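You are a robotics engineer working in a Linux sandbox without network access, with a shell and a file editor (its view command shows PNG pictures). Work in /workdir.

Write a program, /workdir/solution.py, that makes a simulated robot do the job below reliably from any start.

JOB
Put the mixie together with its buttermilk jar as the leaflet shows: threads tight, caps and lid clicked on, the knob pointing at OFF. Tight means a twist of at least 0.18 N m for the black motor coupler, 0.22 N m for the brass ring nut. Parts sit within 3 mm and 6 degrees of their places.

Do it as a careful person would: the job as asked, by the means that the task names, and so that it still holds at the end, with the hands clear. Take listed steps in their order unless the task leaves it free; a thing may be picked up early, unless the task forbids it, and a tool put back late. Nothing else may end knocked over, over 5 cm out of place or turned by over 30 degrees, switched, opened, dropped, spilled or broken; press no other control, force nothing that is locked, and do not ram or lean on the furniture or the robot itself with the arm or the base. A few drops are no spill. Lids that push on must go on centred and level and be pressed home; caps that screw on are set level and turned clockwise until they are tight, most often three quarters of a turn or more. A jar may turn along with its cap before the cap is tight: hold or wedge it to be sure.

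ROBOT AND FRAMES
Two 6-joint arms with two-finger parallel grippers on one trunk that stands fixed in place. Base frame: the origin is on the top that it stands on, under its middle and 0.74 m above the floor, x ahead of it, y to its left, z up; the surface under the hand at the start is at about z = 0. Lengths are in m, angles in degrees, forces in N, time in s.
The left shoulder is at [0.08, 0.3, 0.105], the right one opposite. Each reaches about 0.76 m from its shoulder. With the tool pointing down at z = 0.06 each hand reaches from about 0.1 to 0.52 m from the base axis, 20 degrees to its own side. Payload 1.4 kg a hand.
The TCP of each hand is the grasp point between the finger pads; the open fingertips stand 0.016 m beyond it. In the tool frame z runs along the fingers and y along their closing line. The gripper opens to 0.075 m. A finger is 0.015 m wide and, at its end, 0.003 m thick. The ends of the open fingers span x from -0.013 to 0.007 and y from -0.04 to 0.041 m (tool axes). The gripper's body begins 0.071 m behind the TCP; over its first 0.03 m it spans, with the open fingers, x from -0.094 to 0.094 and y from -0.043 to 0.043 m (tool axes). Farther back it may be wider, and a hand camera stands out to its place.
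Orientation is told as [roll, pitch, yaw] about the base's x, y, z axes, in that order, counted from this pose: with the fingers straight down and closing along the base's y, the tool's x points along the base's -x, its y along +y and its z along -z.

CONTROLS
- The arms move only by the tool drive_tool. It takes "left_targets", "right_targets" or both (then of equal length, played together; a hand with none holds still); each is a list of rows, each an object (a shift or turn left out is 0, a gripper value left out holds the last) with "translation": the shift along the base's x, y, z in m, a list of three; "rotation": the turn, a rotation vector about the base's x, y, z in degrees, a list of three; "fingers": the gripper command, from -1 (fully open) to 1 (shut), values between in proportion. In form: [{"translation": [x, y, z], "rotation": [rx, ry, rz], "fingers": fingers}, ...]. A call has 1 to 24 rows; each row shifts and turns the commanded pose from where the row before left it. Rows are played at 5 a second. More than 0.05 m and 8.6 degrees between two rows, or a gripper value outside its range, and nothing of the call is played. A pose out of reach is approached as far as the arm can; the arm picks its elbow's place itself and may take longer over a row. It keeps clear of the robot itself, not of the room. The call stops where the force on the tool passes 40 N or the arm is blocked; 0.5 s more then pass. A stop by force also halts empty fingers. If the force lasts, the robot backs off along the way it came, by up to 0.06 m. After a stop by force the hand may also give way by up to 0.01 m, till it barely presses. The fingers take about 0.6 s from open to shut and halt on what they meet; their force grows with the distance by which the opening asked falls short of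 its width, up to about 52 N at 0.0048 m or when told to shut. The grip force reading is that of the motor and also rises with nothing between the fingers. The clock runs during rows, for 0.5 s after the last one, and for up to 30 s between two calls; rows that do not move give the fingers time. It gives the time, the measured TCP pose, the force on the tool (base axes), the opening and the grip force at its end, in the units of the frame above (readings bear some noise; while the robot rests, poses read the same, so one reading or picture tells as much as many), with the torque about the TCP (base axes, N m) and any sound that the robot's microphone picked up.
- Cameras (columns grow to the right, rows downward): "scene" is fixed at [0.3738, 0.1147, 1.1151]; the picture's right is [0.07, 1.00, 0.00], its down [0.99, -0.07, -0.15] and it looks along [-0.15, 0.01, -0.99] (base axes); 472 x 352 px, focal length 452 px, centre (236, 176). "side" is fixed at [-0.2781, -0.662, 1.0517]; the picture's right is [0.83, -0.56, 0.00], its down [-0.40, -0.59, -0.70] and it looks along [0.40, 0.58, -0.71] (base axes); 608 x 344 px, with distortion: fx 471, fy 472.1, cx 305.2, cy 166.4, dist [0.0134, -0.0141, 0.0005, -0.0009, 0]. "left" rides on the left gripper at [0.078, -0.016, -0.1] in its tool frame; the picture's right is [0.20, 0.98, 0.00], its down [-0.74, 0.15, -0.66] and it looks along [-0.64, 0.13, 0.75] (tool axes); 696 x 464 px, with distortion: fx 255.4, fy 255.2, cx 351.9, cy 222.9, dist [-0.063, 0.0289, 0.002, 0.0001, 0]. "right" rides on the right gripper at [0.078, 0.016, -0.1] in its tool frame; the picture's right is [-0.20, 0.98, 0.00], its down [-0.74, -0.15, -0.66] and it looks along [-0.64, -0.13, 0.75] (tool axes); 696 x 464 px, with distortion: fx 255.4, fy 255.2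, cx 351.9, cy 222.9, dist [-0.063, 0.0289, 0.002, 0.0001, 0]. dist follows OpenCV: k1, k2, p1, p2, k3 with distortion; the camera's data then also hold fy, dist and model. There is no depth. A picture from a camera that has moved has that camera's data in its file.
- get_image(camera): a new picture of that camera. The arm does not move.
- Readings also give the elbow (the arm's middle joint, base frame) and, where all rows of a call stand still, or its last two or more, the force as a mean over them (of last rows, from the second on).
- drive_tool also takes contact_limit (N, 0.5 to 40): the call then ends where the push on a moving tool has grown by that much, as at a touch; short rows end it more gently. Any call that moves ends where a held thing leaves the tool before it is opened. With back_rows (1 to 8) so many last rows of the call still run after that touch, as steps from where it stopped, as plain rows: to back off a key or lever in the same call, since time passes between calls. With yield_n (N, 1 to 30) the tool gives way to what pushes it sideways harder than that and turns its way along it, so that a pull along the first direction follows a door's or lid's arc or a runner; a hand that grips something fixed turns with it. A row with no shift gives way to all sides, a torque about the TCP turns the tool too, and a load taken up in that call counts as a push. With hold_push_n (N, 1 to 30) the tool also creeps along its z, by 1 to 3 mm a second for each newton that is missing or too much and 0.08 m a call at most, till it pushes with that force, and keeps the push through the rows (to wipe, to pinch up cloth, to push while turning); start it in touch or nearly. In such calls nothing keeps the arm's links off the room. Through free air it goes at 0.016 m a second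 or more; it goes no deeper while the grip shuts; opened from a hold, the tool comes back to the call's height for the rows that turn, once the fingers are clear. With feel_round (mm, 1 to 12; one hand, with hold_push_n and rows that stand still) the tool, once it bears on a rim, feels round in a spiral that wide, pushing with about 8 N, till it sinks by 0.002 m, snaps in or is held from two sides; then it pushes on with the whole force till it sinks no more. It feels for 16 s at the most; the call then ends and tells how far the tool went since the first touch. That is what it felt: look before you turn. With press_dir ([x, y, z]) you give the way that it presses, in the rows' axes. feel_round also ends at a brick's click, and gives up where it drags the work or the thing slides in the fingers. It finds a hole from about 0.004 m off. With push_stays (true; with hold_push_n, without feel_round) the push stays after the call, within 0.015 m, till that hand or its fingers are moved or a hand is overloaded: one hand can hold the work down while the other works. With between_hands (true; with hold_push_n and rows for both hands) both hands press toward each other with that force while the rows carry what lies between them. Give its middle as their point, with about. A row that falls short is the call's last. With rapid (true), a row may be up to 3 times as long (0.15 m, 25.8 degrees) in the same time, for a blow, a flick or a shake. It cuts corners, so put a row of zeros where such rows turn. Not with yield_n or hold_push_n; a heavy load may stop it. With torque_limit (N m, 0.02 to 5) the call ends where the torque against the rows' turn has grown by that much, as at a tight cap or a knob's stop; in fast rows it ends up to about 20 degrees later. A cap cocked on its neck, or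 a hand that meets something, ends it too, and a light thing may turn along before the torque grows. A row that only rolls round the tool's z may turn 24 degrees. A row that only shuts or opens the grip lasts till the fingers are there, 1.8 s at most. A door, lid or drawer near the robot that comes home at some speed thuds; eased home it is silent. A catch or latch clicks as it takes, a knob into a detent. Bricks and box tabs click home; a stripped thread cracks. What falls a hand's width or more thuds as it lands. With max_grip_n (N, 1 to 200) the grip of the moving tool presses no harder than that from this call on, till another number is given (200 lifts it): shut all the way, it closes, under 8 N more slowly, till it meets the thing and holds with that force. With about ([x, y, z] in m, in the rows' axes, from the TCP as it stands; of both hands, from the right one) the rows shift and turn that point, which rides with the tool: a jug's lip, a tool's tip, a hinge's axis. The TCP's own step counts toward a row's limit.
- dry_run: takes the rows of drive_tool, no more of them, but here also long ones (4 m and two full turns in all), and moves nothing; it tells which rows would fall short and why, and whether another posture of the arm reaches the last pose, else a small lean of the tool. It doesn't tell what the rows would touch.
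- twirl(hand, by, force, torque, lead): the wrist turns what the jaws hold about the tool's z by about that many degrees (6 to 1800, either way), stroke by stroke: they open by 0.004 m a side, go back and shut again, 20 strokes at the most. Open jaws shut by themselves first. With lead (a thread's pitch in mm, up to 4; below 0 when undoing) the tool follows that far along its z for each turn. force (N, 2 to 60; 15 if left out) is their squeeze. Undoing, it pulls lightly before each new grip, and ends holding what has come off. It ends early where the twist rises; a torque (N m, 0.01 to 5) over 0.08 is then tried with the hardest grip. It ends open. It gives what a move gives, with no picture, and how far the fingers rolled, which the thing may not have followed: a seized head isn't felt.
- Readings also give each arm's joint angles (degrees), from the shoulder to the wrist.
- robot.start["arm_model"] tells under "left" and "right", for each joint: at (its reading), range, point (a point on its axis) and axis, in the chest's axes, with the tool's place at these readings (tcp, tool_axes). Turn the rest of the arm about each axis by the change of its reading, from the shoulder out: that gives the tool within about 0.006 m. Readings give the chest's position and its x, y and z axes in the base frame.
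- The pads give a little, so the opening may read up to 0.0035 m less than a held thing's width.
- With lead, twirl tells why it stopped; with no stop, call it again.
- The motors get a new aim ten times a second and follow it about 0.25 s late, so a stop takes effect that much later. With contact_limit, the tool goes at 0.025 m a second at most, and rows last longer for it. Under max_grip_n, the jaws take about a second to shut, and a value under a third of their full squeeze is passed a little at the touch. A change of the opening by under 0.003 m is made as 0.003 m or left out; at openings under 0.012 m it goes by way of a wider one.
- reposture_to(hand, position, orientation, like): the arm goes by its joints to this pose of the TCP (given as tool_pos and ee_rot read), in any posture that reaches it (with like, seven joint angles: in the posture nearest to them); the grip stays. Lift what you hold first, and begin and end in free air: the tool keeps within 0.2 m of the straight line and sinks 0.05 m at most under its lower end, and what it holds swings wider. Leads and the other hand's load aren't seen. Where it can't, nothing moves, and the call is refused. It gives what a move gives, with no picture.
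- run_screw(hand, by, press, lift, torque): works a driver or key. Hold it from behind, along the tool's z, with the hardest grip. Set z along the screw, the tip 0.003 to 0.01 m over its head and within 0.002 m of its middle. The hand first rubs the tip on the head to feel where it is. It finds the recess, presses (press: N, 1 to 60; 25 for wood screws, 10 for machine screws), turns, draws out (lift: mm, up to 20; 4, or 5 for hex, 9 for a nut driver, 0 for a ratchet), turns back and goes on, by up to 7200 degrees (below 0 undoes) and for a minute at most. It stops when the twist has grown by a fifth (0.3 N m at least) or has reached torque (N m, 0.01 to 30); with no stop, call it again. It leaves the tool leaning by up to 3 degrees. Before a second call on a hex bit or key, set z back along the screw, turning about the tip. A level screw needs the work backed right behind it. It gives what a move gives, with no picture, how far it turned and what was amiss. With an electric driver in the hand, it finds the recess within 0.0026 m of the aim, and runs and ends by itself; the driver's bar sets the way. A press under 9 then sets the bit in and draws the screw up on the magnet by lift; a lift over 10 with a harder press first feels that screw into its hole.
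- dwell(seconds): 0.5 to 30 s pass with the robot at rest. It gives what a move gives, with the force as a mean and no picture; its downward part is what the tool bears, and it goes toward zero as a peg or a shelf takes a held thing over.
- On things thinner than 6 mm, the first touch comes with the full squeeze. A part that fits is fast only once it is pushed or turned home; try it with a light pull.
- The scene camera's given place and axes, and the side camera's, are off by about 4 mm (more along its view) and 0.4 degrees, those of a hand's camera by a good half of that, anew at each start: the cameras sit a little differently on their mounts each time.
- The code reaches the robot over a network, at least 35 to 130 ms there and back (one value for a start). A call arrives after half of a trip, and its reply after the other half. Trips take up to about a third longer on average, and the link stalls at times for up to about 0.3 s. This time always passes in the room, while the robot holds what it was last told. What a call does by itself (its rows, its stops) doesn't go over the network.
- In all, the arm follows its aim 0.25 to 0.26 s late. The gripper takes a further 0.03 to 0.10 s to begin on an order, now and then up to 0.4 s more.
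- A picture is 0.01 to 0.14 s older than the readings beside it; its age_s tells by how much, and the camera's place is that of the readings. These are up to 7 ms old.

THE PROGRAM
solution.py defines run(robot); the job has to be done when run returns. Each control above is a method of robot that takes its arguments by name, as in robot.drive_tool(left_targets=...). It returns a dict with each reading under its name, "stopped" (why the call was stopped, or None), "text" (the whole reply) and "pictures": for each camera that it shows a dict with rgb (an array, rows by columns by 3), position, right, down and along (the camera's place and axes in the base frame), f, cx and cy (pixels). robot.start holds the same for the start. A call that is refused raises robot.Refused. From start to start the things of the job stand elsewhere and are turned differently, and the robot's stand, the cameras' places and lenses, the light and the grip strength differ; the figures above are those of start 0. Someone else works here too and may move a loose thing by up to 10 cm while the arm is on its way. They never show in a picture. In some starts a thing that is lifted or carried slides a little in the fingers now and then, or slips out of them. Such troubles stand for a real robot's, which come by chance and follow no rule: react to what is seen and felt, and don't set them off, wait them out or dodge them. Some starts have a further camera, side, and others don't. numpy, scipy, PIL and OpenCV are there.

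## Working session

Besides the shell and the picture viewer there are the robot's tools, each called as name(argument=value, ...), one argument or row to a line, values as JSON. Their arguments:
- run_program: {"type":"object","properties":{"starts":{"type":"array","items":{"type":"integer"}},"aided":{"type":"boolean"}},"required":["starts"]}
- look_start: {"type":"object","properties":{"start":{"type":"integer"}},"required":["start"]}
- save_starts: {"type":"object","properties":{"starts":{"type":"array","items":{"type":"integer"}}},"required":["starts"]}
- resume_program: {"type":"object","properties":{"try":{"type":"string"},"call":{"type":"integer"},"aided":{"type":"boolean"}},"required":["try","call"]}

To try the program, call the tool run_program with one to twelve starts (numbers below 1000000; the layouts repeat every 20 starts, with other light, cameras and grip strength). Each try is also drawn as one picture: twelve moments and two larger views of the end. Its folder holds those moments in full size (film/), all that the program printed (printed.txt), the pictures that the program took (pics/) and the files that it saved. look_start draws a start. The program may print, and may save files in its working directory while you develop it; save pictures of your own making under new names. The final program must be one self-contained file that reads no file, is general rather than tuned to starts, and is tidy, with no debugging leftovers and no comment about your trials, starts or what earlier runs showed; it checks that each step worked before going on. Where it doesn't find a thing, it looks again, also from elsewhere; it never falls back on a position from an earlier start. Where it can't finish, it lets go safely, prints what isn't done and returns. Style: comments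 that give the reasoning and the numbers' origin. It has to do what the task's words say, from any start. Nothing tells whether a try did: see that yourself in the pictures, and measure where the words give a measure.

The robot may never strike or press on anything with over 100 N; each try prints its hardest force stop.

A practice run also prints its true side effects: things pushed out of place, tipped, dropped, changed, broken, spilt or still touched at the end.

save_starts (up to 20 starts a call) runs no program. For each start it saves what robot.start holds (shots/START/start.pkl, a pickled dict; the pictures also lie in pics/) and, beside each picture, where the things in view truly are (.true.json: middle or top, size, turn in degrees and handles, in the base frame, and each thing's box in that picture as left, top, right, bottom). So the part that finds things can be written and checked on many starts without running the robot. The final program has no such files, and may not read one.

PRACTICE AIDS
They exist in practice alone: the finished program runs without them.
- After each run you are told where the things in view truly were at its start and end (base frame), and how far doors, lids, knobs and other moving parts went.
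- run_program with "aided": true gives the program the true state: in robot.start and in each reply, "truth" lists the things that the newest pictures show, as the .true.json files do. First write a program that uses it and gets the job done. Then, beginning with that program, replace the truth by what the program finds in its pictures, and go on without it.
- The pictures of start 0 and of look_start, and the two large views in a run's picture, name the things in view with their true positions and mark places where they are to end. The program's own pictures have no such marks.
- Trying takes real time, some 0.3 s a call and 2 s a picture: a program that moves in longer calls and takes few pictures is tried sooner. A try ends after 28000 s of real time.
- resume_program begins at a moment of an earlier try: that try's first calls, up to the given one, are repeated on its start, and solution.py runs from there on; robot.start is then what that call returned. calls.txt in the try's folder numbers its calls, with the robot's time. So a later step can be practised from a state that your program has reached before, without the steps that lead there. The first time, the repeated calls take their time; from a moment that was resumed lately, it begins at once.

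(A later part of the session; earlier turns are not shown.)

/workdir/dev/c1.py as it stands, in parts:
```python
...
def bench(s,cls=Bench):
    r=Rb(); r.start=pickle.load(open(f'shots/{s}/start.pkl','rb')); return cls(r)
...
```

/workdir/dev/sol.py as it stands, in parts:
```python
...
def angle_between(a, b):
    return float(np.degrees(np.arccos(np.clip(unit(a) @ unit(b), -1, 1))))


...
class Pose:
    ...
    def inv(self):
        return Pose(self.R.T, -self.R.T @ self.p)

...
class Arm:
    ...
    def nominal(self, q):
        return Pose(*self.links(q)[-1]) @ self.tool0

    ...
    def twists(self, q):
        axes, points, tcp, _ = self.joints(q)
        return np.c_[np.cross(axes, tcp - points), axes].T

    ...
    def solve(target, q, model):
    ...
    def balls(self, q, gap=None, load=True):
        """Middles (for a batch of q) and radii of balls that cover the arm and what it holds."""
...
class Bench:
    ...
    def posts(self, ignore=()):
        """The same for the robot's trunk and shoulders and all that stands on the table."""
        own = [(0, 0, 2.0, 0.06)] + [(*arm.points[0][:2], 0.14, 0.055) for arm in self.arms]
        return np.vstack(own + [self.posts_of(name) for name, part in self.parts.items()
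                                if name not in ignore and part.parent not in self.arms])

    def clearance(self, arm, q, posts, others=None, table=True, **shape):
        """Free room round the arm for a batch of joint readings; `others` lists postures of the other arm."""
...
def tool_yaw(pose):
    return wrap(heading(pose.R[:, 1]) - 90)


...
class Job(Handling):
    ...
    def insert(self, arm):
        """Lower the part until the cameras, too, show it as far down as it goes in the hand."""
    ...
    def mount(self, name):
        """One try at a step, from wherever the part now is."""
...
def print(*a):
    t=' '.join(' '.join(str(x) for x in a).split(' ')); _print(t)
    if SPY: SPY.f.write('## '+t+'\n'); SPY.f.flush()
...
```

View /workdir/pics/o.png

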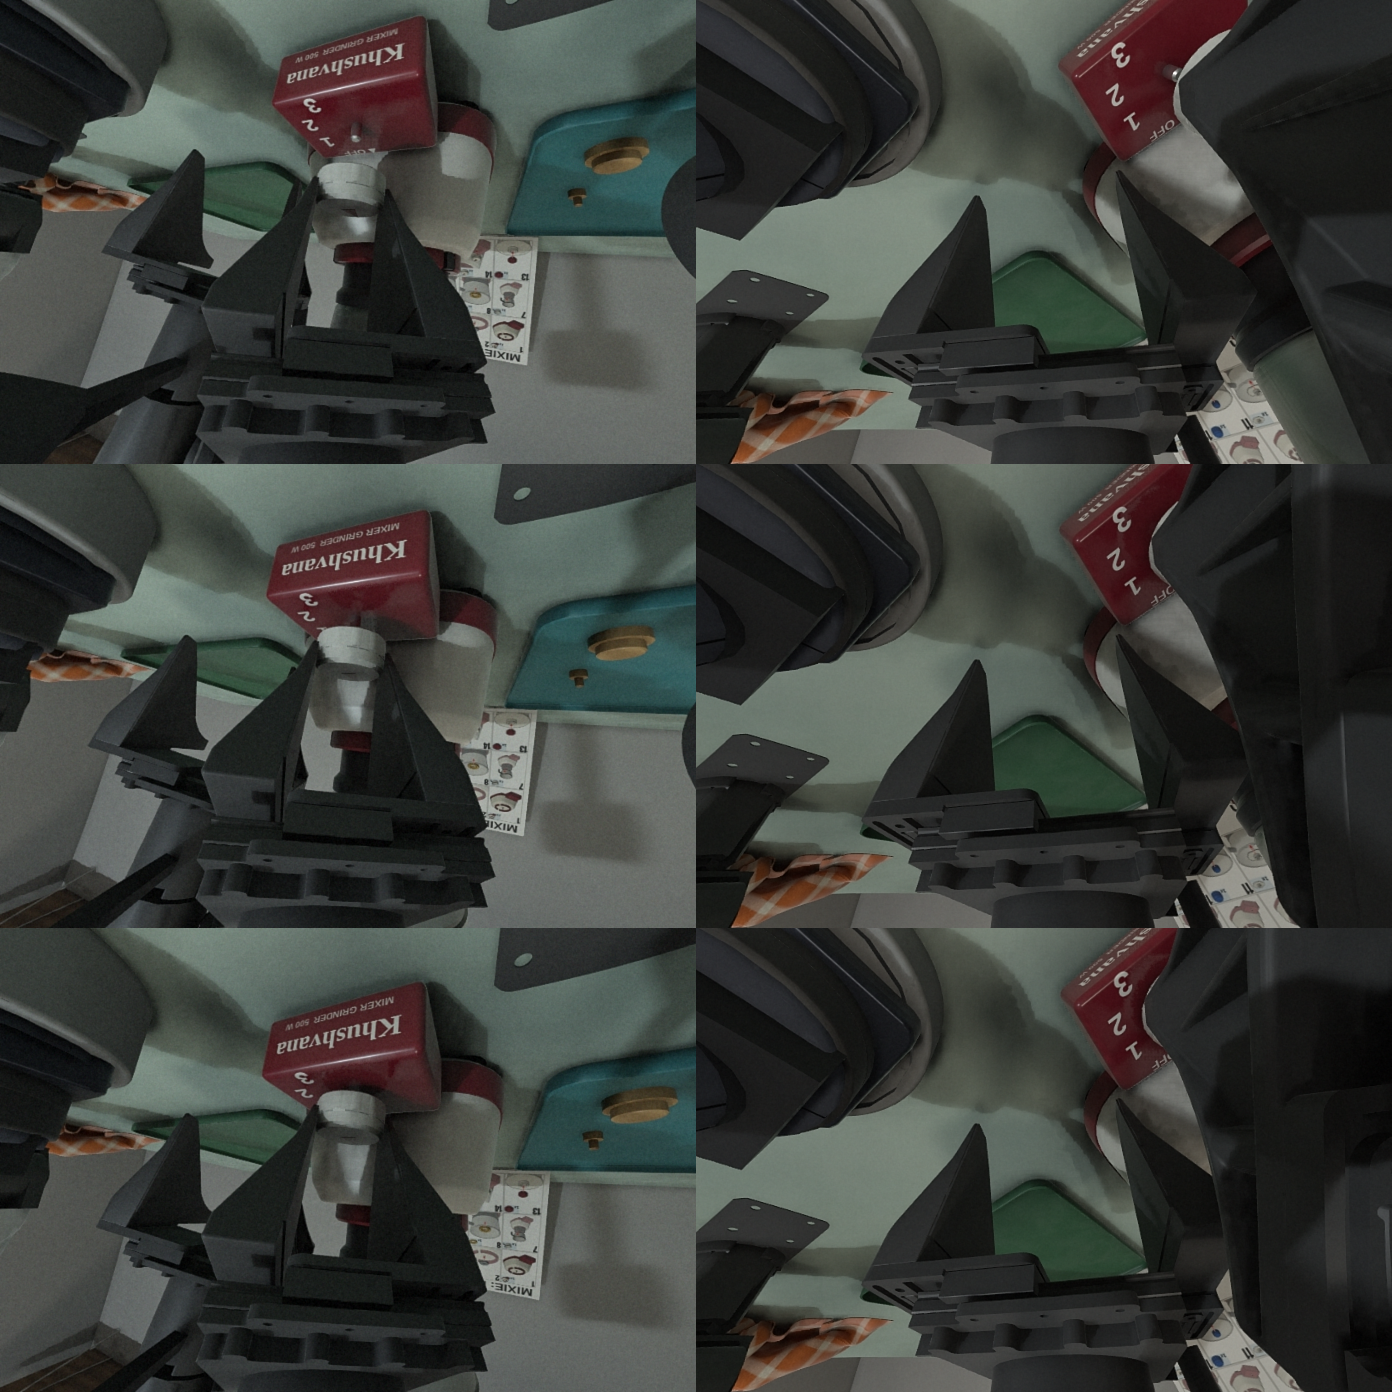

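```bash
cd /workdir && grep -l 'motor was moved\|motor is not' runs/*/printed.txt; python3 - <<'E'
import re,glob
for f in sorted(glob.glob('/workdir/runs/0[2-3]*/calls.log')):
    t=re.findall(r'\| motor .*? TRUE \[ *([-\d.]+) +([-\d.]+)',open(f).read())
    if t:
        a,b=[tuple(map(float,x)) for x in (t[0],t[-1])]
        if abs(a[0]-b[0])+abs(a[1]-b[1])>5: print(f,a,b)
E
cat > solution.py <<'E'
def run(robot):
    print(robot.start['text'])
    for t in ([0,0,.02],[0,0,.04],[0.01,0,.03],[0,0.01,.03]):
        print(t, robot.dry_run(left_targets=[{'translation':t}])['text'])
E
```

```text
(no output)
```

resume_program(
  try="038_start229",
  call=777,
)

```text
start 229: the program ran to its end; ended at 1386 s after 4 calls; force stops 0; side effects: none; picture: runs/039_start229/film.png
truly, at the start (base frame, m): mixie motor middle [0.277, 0.11, 0.059], turned -92.0 degrees; grey drip shield middle [0.242, -0.065, 0.008], turned -90.0 degrees; jar spindle middle [0.242, -0.225, 0.042], turned -90.0 degrees; black jar foot middle [0.227, 0.48, 0.037], turned -85.0 degrees; red seal middle [0.223, 0.304, 0.015], turned -85.0 degrees; steel mixie jar middle [0.396, 0.462, 0.038], turned -85.0 degrees; orange spacer middle [0.313, 0.311, 0.016], turned -85.0 degrees; wavy whipper middle [0.332, -0.16, 0.01], turned -90.0 degrees; black motor coupler middle [0.242, -0.145, 0.014], turned -90.0 degrees; brass ring nut middle [0.332, -0.07, 0.01], turned -90.0 degrees; blue spindle cap middle [0.332, -0.25, 0.013], turned -90.0 degrees; white jar lid middle [0.442, -0.11, 0.018], turned -90.0 degrees; red lid stopper middle [0.447, -0.26, 0.015], turned -90.0 degrees; speed knob middle [0.408, 0.318, 0.013], turned -85.0 degrees; teal tray middle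 [0.325, 0.412, 0.011], turned -85.0 degrees; dark green tray middle [0.357, -0.17, 0.007], turned -90.0 degrees
truly, at the end (base frame, m): mixie motor middle [0.181, 0.132, 0.059], turned -90.0 degrees; grey drip shield middle [0.211, 0.133, 0.104], turned -73.0 degrees; jar spindle middle [0.212, 0.133, 0.157], turned -64.0 degrees; black jar foot middle [0.21, 0.131, 0.133], turned 149.0 degrees; red seal middle [0.211, 0.134, 0.145], turned -167.0 degrees; steel mixie jar middle [0.211, 0.113, 0.182], turned -89.0 degrees; orange spacer middle [0.211, 0.134, 0.169], turned -137.0 degrees; wavy whipper middle [0.211, 0.134, 0.179], turned -74.0 degrees; black motor coupler middle [0.212, 0.133, 0.117], turned -69.0 degrees; brass ring nut middle [0.212, 0.133, 0.157], turned -108.0 degrees; blue spindle cap middle [0.212, 0.133, 0.194], turned -30.0 degrees; white jar lid middle [0.211, 0.134, 0.224], turned -92.0 degrees; red lid stopper middle [0.211, 0.134, 0.24], turned -26.0 degrees; speed knob middle [0.098, 0.132, 0.052], turned -136.0 degrees; dark green tray middle [0.357, -0.17, 0.007], turned -90.0 degrees; teal tray middle [0.325, 0.412, 0.011], turned -85.0 degrees
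time: 1385.6
left_tool_pos: [0.0981, 0.0847, 0.1102]
left_ee_rot: [-10.7, -47.0, -26.8]
left_wrist_force: [-0.7, 1.5, -1.4]
left_ft_torque: [0.0, 0.04, -0.02]
left_finger_gap: 0.0464
left_grip_force: 0.1
left_joint angles: [100.7, -37.0, 0.0, 140.2, 47.3, 129.7, 58.4]
left_elbow: [0.086, 0.436, 0.3162]
left hand out of reach, approached as far as the arm can: row 1 (row 1: the arm would meet the other arm; short by 0.018 m and 4.0 degrees)
right_tool_pos: [0.0977, 0.0513, 0.0787]
right_ee_rot: [11.6, -1.4, -26.6]
right_wrist_force: [-0.2, -0.5, -0.3]
right_ft_torque: [-0.05, -0.01, 0.0]
right_finger_gap: 0.075
right_grip_force: 0.1
right_joint angles: [79.1, 6.2, 0.0, 109.6, 53.4, 94.4, 105.2]
right_elbow: [0.0691, -0.2532, 0.368]
left joints allow a turn about the tool's z of: [0.0, 0.0]
chest position: [0.0, -0.0001, 0.105]
chest axes: [[1.0, 0.0, 0.0], [0.0, 1.0, 0.0], [0.0, 0.0, 1.0]]
[0, 0, 0.02] left hand would fall short: row 1 (row 1: the arm would meet the other arm; short by 0.02 m and 0.0 degrees; no clear posture reaches the last pose from here; it does with the tool turned by [0.0, -12.0, 9.0] degrees about the base axes)
[0, 0, 0.04] left hand would fall short: row 1 (row 1: the arm would meet the other arm; short by 0.04 m and 0.0 degrees; no clear posture reaches the last pose from here; it does with the tool turned by [0.0, -12.0, 9.0] degrees about the base axes)
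[0.01, 0, 0.03] left hand would fall short: row 1 (row 1: the arm would meet the other arm; short by 0.032 m and 0.0 degrees; no clear posture reaches the last pose from here; it does with the tool turned by [-8.0, -12.0, 2.0] degrees about the base axes)
[0, 0.01, 0.03] left hand would fall short: row 1 (row 1: the arm would meet the other arm; short by 0.032 m and 0.0 degrees; no clear posture reaches the last pose from here; it does with the tool turned by [0.0, -12.0, 9.0] degrees about the base axes)
```

```bash
cd /workdir && python3 - <<'E'
import re,glob
n=0
for f in sorted(glob.glob('/workdir/runs/0[1-3]*/calls.log')):
    s=open(f).read()
    t=re.findall(r'motor \[.*? TRUE \[ *([-\d.]+) +([-\d.]+)',s)
    if t and 'SURVEY' in s:
        n+=1
        a,b=[tuple(map(float,x)) for x in (t[0],t[-1])]
        if abs(a[0]-b[0])+abs(a[1]-b[1])>5: print(f,a,b)
print(n)
E
cat runs/0[23]*/printed.txt | grep 'was moved\|not where' | sort | uniq -c | sort -rn; head -50 dev/plan.py
```

```text
68
      7 coupler: the coupler was moved
      4 whipper: the whipper was moved
      3 stopper: the stopper was moved
      3 shield: the shield was moved
      2 spindle: the spindle is not where it was
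      2 lid: the lid was moved
      2 knob: the knob was moved
      2 jar: the jar was moved
      1 jar: the jar is not where it was
      1 coupler: the coupler is not where it was
import sys; sys.path.insert(0,'/workdir/dev')
from c1 import *
sol.dbg=lambda *a:None
for s in map(int,sys.argv[1:]):
    b=bench(s,Job); t0=time.time(); out=[]
    for n,t in truth(s).items(): b.add(n,true_pose(t),spread(1,1))
    b.homes={n:b.parts[n].pose().p for n in STEPS}
    for n,st in STEPS.items():
        c,arm,g=b.best_grip(n,b.parts[n].pose(),.6*st.push); r=''
        if g is None:
            b.take=lambda a,n,g:out.append(f'[{a.side[0]}{angle_between(g.R[:,2],-Z):.0f}'); b.lift=lambda a:0
            def sd(a,sp): b.parts[n].local=Pose(None,sp[0]); out.append(f'{(sp[0][:2]*1e3).round()}]')
            b.set_down=sd
            try: b.relay(n)
            except Failed as e: out.append(str(e))
            c,arm,g=b.best_grip(n,b.parts[n].pose(),.6*st.push)
        if g is not None:
            h=b.seated(arm,n,g); p=b.parts[n].pose()@g; q=arm.reach(h)
            out.append(f"{n[:4]}:{arm.side[0]}{angle_between(g.R[:,2],-Z):.0f} o{wrap(tool_yaw(p)-arm.bearing(p.p)):.0f}/{wrap(tool_yaw(h)-arm.bearing(h.p)):.0f} F{min(arm.strength(q),99):.0f} c{b.clearance(arm,arm.reach(p) if n!='knob' else q,b.posts([n]),[],table=False,gap=st.width+.012)*1e3:.0f}")
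        b.parts[n].reset(b.parts[st.base],Pose(None,st.seat),spread(1,1))
    print(s,round(time.time()-t0),' '.join(out))
```

resume_program(
  try="038_start229",
  call=775,
)

```text
start 229: the program ran to its end; ended at 1383 s after 4 calls; force stops 0; side effects: mx knob is still touched; picture: runs/040_start229/film.png
truly, at the start (base frame, m): mixie motor middle [0.277, 0.11, 0.059], turned -92.0 degrees; grey drip shield middle [0.242, -0.065, 0.008], turned -90.0 degrees; jar spindle middle [0.242, -0.225, 0.042], turned -90.0 degrees; black jar foot middle [0.227, 0.48, 0.037], turned -85.0 degrees; red seal middle [0.223, 0.304, 0.015], turned -85.0 degrees; steel mixie jar middle [0.396, 0.462, 0.038], turned -85.0 degrees; orange spacer middle [0.313, 0.311, 0.016], turned -85.0 degrees; wavy whipper middle [0.332, -0.16, 0.01], turned -90.0 degrees; black motor coupler middle [0.242, -0.145, 0.014], turned -90.0 degrees; brass ring nut middle [0.332, -0.07, 0.01], turned -90.0 degrees; blue spindle cap middle [0.332, -0.25, 0.013], turned -90.0 degrees; white jar lid middle [0.442, -0.11, 0.018], turned -90.0 degrees; red lid stopper middle [0.447, -0.26, 0.015], turned -90.0 degrees; speed knob middle [0.408, 0.318, 0.013], turned -85.0 degrees; teal tray middle [0.325, 0.412, 0.011], turned -85.0 degrees; dark green tray middle [0.357, -0.17, 0.007], turned -90.0 degrees
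truly, at the end (base frame, m): mixie motor middle [0.181, 0.132, 0.059], turned -90.0 degrees; grey drip shield middle [0.211, 0.133, 0.104], turned -73.0 degrees; jar spindle middle [0.212, 0.133, 0.157], turned -64.0 degrees; black jar foot middle [0.21, 0.131, 0.133], turned 149.0 degrees; red seal middle [0.211, 0.134, 0.145], turned -167.0 degrees; steel mixie jar middle [0.211, 0.113, 0.182], turned -89.0 degrees; orange spacer middle [0.211, 0.134, 0.169], turned -137.0 degrees; wavy whipper middle [0.211, 0.134, 0.179], turned -74.0 degrees; black motor coupler middle [0.212, 0.133, 0.117], turned -69.0 degrees; brass ring nut middle [0.212, 0.133, 0.157], turned -108.0 degrees; blue spindle cap middle [0.212, 0.133, 0.194], turned -30.0 degrees; white jar lid middle [0.211, 0.134, 0.224], turned -92.0 degrees; red lid stopper middle [0.211, 0.134, 0.24], turned -26.0 degrees; speed knob middle [0.099, 0.131, 0.058], turned -92.0 degrees; dark green tray middle [0.357, -0.17, 0.007], turned -90.0 degrees; teal tray middle [0.325, 0.412, 0.011], turned -85.0 degrees
taken
[0, 0, 0.02] every row is in reach
[0, 0, 0.04] left hand would fall short: row 1 (row 1: the arm would meet the other arm; short by 0.019 m and 0.0 degrees; no clear posture reaches the last pose from here; it does with the tool turned by [1.0, -12.0, 8.0] degrees about the base axes)
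[0.01, 0, 0.03] left hand would fall short: row 1 (row 1: the arm would meet the other arm; short by 0.015 m and 0.0 degrees; no clear posture reaches the last pose from here; it does with the tool turned by [1.0, -12.0, 8.0] degrees about the base axes)
[0, 0.01, 0.03] left hand would fall short: row 1 (row 1: the arm would meet the other arm; short by 0.005 m and 0.0 degrees; no clear posture reaches the last pose from here; it does with the tool turned by [1.0, -12.0, 8.0] degrees about the base axes)
```

```bash
cd /workdir && cp old/final_038.py solution.py && cat dev/c1.py | head -30 && grep -n 'POSTS\|KNOB_X\|HAND =' -A3 src/p2_parts.py | head -60 && cat > dev/m1.py <<'E'
import sys,json; sys.path.insert(0,'/workdir/dev')
from c1 import *
sol.dbg=lambda *a:None
b=bench(9,Job)
L,R=b.arms
ql=np.radians([100.7, -37.0, 0.0, 140.2, 47.3, 129.7, 58.4])[L.used]
qr=np.radians([79.1, 6.2, 0.0, 109.6, 53.4, 94.4, 105.2])[R.used]
print(np.degrees(L.limits).T)
def show(ql):
    c,r=L.balls(ql,gap=.036); oc,orad=R.balls(qr)
    d=np.linalg.norm(c[:,None]-oc,axis=-1)-r[:,None]-orad
    i,j=np.unravel_index(d.argmin(),d.shape); print(np.degrees(ql),L.nominal(ql).p*1e3,'min',round(d.min()*1e3),i,j,c[i]*1e3,oc[j]*1e3,'trunk',round(1e3*b.clearance(L,ql,b.posts(),[],table=False)),round(1e3*b.clearance(R,qr,b.posts(),[],table=False)))
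show(ql)
for n in (809,812,820,834):
    j=json.load(open(f'runs/038_start229/pics/{n}_left.json'))
    cam=Pose(np.array([j['right'],j['down'],j['along']]).T,j['position'])
    t=cam@L.mount.inv()
    q=L.solve(t,ql,lambda q:(L.nominal(q),L.twists(q))); print(n,round(tool_yaw(t)),round(angle_between(t.R[:,2],-Z))); show(q)
E
cat src/p*.py dev/harness.py > dev/sol.py; python3 dev/m1.py
```

```text
import sys; sys.path.insert(0,'dev')
import sol; from sol import *
import json,glob
FACE={'motor':(51,113.8),'shield':(12,8),'coupler':(13.5,19),'spindle':(11,15),'foot':(32,44),'seal':(20,5),'jar':(32,2),'nut':(18,11),'spacer':(7,8),'whipper':(18,3),'cap':(4,17),'lid':(40,13),'stopper':(7,21),'knob':(11,18)}
class Rb: pass
def truth(s):
    return {FULL[t['name']]:t for f in glob.glob(f'shots/{s}/pics/*.true.json') for t in json.load(open(f))['things'] if t['name'] in FULL}
def bench(s,cls=Bench):
    r=Rb(); r.start=pickle.load(open(f'shots/{s}/start.pkl','rb')); return cls(r)
if __name__=='__main__':
  out=[]; tiles=[]
  def collect(s,b,p,r):
    cam=p.camera.pose()
    for n,a in r.items():
        if n=='finger' or a<.5: continue
        part=b.parts[n]; pts=part.pose()(ring_of(*FACE[n])*MM+Z*.0005); q=cam.inv()(pts); ok=p.inside(q,3)
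        for so in b.solids(): ok&=~so.hides(cam.p,pts,.001)
        if ok.sum()>=6 and np.linalg.norm(q[0])<.4: out.append((s,n,np.median(p.sample(p.project(q[ok])[None])[0],0),np.percentile(p.smooth.mean(2),[10,50,97]),unit(cam.p-pts[0])[2]))
  for s in range(40):
    b=bench(s)
    for n,t in truth(s).items(): b.add(n,true_pose(t),spread([1,1,.2],[.1,.1,1]))
    for a in b.arms:
        p=Picture(b.robot.start['pictures'][a.side],a.camera,a.fingers); r=b.belief.fit([p],list(b.parts.values()),b.solids()); collect(s,b,p,r)
        if a.side==('left','right')[s%2]: tiles.append(cv2.resize(p.rgb[::-1,::-1],(174,116),interpolation=cv2.INTER_AREA))
    if s in (0,9,11):
        for h,rd,d in pickle.load(open(f'runs/005_start{s}/log.pkl','rb'))[::2]:
            a=getattr(b,h); [x.take(rd) for x in b.arms if x.side+'_tool_pos' in rd]; p=Picture(d,a.camera,a.fingers); collect(s,b,p,b.belief.fit([p],list(b.parts.values()),b.solids()))
  pickle.dump(out,open('dev/col.pkl','wb'))
  cv2.imwrite('pics/o.png',np.vstack([np.hstack(tiles[i:i+8]) for i in range(0,40,8)])[...,::-1])
  np.set_printoptions(precision=2)
32:KNOB_X = -113.0
33-PANEL_Z = 42.0
34-SHAPES = {
35-    'motor': [
--
45:         Pose(None, np.array([KNOB_X, 0, PANEL_Z]) * MM))],
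46-    'shield': [Lathe([(4, 0, '-'), (18.8, 0.3, 'os'), (18.8, 7.3, 'o'), (18, 8, 'o'), (4, 8, 'c')])],
47-    'coupler': [Lathe([(3.1, 0, '-'), (15.8, 0, 'os'), (15.9, 19, 'c'), (11.3, 19, '-'), (10.3, 17.9, 'c'),
48-                       (10.3, 10.5, '-'), (3.1, 10.5, '-')])],
--
82:POSTS = {name: [(0, 0, *size_of(name)[::-1] / MM)] for name in SHAPES}
83:POSTS.update(
84:    motor=[(0, 0, 40, 82), (0, 0, 65, 78), (0, 0, 100, 74), (0, 0, 117, 56), (KNOB_X, 0, 35, 48)]
85-    + [(x, y, 100, 49) for x in (-28, 28) for y in (-28, 28)],
86-    jar=[(0, 0, 68, 60), (0, -72, 56, 12), (0, -92, 56, 12)], foot=[(0, 0, 47, 52), (0, 0, 65, 15)],
87-    spindle=[(0, 0, 15, 16), (0, 0, 76, 5)], lid=[(0, 0, 13, 62), (0, 0, 27, 17)])
--
104:HAND = [box((-94, 6), (-44, 44), (-92, -62)), box((-76, -12), (-32, 32), (-200, -90))]
[[-146.5  -86.5   24.   -86.5    3.5 -116.5]
 [ 171.5  116.5  173.5   86.5  176.5  116.5]]
[100.7 -37.  140.2  47.3 129.7  58.4] [ 97.9  84.8 110.4] min -8 26 13 [ 85.2  70.6 167. ] [109.9  58.4 159.5] trunk 8 -1
809 -33 36
[100.6 -35.9 136.3  63.7 122.2  63.1] [ 84.6 130.2 101.6] min 9 21 10 [ 39.1 127.5 170.4] [ 13.5  86.2 187.5] trunk 27 -1
812 -32 36
[100.9 -35.5 140.1  60.  122.8  64.1] [ 84.5 129.3  84.4] min 8 27 13 [ 89.8  94.1 180.6] [109.9  58.4 159.5] trunk 27 -1
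820 -32 36
[101.  -35.7 140.8  59.2 123.   64.3] [ 84.9 128.7  82.1] min 7 27 13 [ 89.9  94.1 178.5] [109.9  58.4 159.5] trunk 27 -1
834 -34 37
[101.4 -35.5 142.7  56.6 124.   62.1] [ 87.  127.4  74.8] min 4 27 13 [ 88.2  92.  171. ] [109.9  58.4 159.5] trunk 27 -1
```

```bash
cd /workdir && python3 - <<'E'
import json,glob
for f in glob.glob('shots/9/pics/*scene.true.json'):
    for t in json.load(open(f))['things']:
        if 'tray' in t['name'] or 'motor' in t['name'] or 'leaf' in t['name']: print(t)
E
grep -h 'motor.*TRUE' runs/0*_start0/calls.log 2>/dev/null | sed -E 's/.*TRUE//' | uniq | head -5; sed -n 76,100p src/p5_bench.py; sed -n 1,60p src/p2_parts.py
```

```text
{'name': 'mixie motor', 'centre': [0.277, 0.11, 0.059], 'size': [0.164, 0.224, 0.117], 'yaw': -92.0, 'tilt': 0, 'foot_top_z': [0.0, 0.117], 'box': [214, 133, 281, 226]}
{'name': 'black motor coupler', 'centre': [0.242, -0.145, 0.014], 'size': [0.032, 0.032, 0.019], 'yaw': -90.0, 'tilt': 0, 'foot_top_z': [0.004, 0.023], 'box': [342, 189, 357, 202]}
{'name': 'teal tray', 'centre': [0.325, 0.412, 0.011], 'size': [0.32, 0.34, 0.022], 'yaw': -85.0, 'tilt': 0, 'foot_top_z': [0.0, 0.022], 'box': [63, 93, 194, 231]}
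{'name': 'dark green tray', 'centre': [0.357, -0.17, 0.007], 'size': [0.32, 0.34, 0.014], 'yaw': -90.0, 'tilt': 0, 'foot_top_z': [0.0, 0.014], 'box': [294, 87, 425, 219]}
 [362. 92. 0.] top 117 tilt 0 yaw 2.0
        near = [part for name, part in sorted(self.parts.items(), key=lambda item: item[0] != first)
                if min(np.linalg.norm(part.pose().p - p.camera.pose().p) for p in self.pictures) < 0.38]
        self.agreement = self.belief.fit(self.pictures, near, self.solids())
        return self.agreement

    def seek_turn(self, name):
        """Try a part at every turn in the last pictures; on a round one, only small marks show which is right."""
        part, marks = self.parts[name], copy.copy(self.parts[name])
        part.shapes, marks.shapes = part.shapes[:1], part.shapes[1:]
        tint, points = {**MARKS, 'jar': (DARK, HANDLE), 'foot': (DARK, MARKS['foot'][1])}[name]
        if name == 'jar':  # the nut also sets it level
            part.loosen(spread(0.5, [1, 1, 0]))
            self.refit(name)
        up = part.local.R[:, 2]
        scores = dict.fromkeys(np.arange(-180, 180, 0.75), 0.0)  # about two pixels apart
        for angle, picture in itertools.product(scores, self.pictures):
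            marks.local = part.local @ Pose(turn(Z, angle))
            like, seen = colour_at(picture, tint, marks.pose()(points * MM)[None], self.solids())
            for o in self.belief.outlines(picture, [marks], self.solids() + [marks]) if like.sum() > 1 else ():
                scores[angle] += (o.agreement() * like.sum() / seen.sum() - 0.15) * len(o.uv)
        chance = 10 if part.parent else 5  # edge points that may agree by accident; fewer on a plain tray
        angle = max(scores, key=lambda angle: scores[angle] - chance * np.sqrt(abs(angle) / 180))
        dbg('TURN', angle, round(scores[angle]))
        part.shapes, part.local = part.shapes + marks.shapes, part.local @ Pose(turn(Z, angle))
        self.belief.P[part.index, part.index][3:, 3:] += np.outer(up, up) * np.radians(0.7) ** 2


# ---------------------------------------------------------------- the parts
# All sizes are in mm, measured from hand-camera pictures. A part's frame lies on its axis, at its
# lowest point; with all frames turned alike the mixie looks as in the leaflet.

def ring_of(radius, height, count=12, phase=0.0):
    a = np.radians(phase + np.arange(count) * 360.0 / count)
    return np.c_[radius * np.cos(a), radius * np.sin(a), np.full(count, height)]


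def box(x, y, z):
    return Convex(np.array([[a, b, c] for a in x for b in y for c in z]) * MM)


def thrice(pairs):
    return np.vstack([np.array(pairs, float) @ turn(Z, a).T for a in (0, 120, 240)])


def rod(radius, a, b):
    a, b = np.array(a, float), np.array(b, float)
    length = np.linalg.norm(b - a)
    shape = Lathe([(0, 0, '-'), (radius, 0, '-s'), (radius, length, '-'), (0, length, '-')])
    return shape, Pose(swing(Z, b - a), a * MM)


def rounded_square(half, corner, height):
    return np.vstack([ring_of(corner, height, 16) + [x, y, 0]
                      for x in (half - corner, corner - half) for y in (half - corner, corner - half)])


KNOB_X = -113.0
PANEL_Z = 42.0
SHAPES = {
    'motor': [
        Lathe([(0, 90, '-'), (55.8, 90, '-'), (55.8, 100, 'cs'), (55.8, 112, 'o'), (54, 113.9, 'o'),
               (47.9, 113.9, 'o'), (46.8, 112, 'o'), (46.8, 100, 'c'), (4, 100, '-'), (4, 108, '-'),
               (3, 108, '-'), (3, 117, '-'), (0, 117, '-')]),
        Lines(thrice([[(48, s * 6.5, 113.9), (53.5, s * 7.4, 113.9)] for s in (1, -1)])),
        Lines([[(-138, s * 41.5, 40.5), (-84, s * 41.5, 40.5)] for s in (1, -1)]),
        box((-141.5, -79), (-39.5, 39.5), (8, 40.5)),
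        Convex(np.vstack([rounded_square(82, 50, 6), rounded_square(82, 50, 26),
                          rounded_square(71, 46, 88), rounded_square(63, 42, 99.3)]) * MM),
        (Lathe([(0, 0, '-'), (2.8, 0, '-s'), (2.8, 9, 'o'), (1.8, 10, 'o'), (0, 10, '-')]),
         Pose(None, np.array([KNOB_X, 0, PANEL_Z]) * MM))],
    'shield': [Lathe([(4, 0, '-'), (18.8, 0.3, 'os'), (18.8, 7.3, 'o'), (18, 8, 'o'), (4, 8, 'c')])],
    'coupler': [Lathe([(3.1, 0, '-'), (15.8, 0, 'os'), (15.9, 19, 'c'), (11.3, 19, '-'), (10.3, 17.9, 'c'),
                       (10.3, 10.5, '-'), (3.1, 10.5, '-')])],
    'spindle': [Lathe([(0, 0, '-'), (9.7, 0.4, 'os'), (9.7, 9.3, '-'), (16.1, 9.3, 'os'), (16.1, 15, 'o'),
                       (4, 15, '-s'), (4, 68, '-'), (3, 68, '-s'), (3, 75, 'o'), (2, 76, 'o'), (0, 76, '-')])],
    'foot': [
        Lathe([(42, 0, '-'), (45.5, 0, 'os'), (45.5, 38, '-'), (49.9, 38, 'os'), (49.9, 47, 'c'),
               (45.9, 47, 'c'), (45.9, 43, '-'), (13, 43, '-'), (14.2, 54, '-s'), (14.2, 63.7, 'o'),
               (12, 65, '-'), (9.1, 65, 'c'), (4.2, 65, 'c'), (4.2, 40, '-'), (42, 40, '-')]),
        Lines(thrice([[(54.8, s * 5, 11), end] for s in (1, -1)
                      for end in ((46.5, s * 5, 11), (54.8, s * 5, 1.5), (54.8, 0, 11))]))],
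    'seal': [Lathe([(14.4, 0, '-'), (25.8, 0, 'os'), (26.1, 4.3, 'o'), (25.4, 5, 'o'), (14.4, 5, 'c')])],
    'jar': [
        Lathe([(14.8, 2.5, 'o'), (46, 0, '-'), (50.1, 2, 'os'), (58, 64.5, '-'), (60, 66, 'f'), (59, 67.7, 'f'),
               (56.5, 67.6, 'c'), (45, 4.3, '-'), (15.2, 4.3, 'o')]),
```

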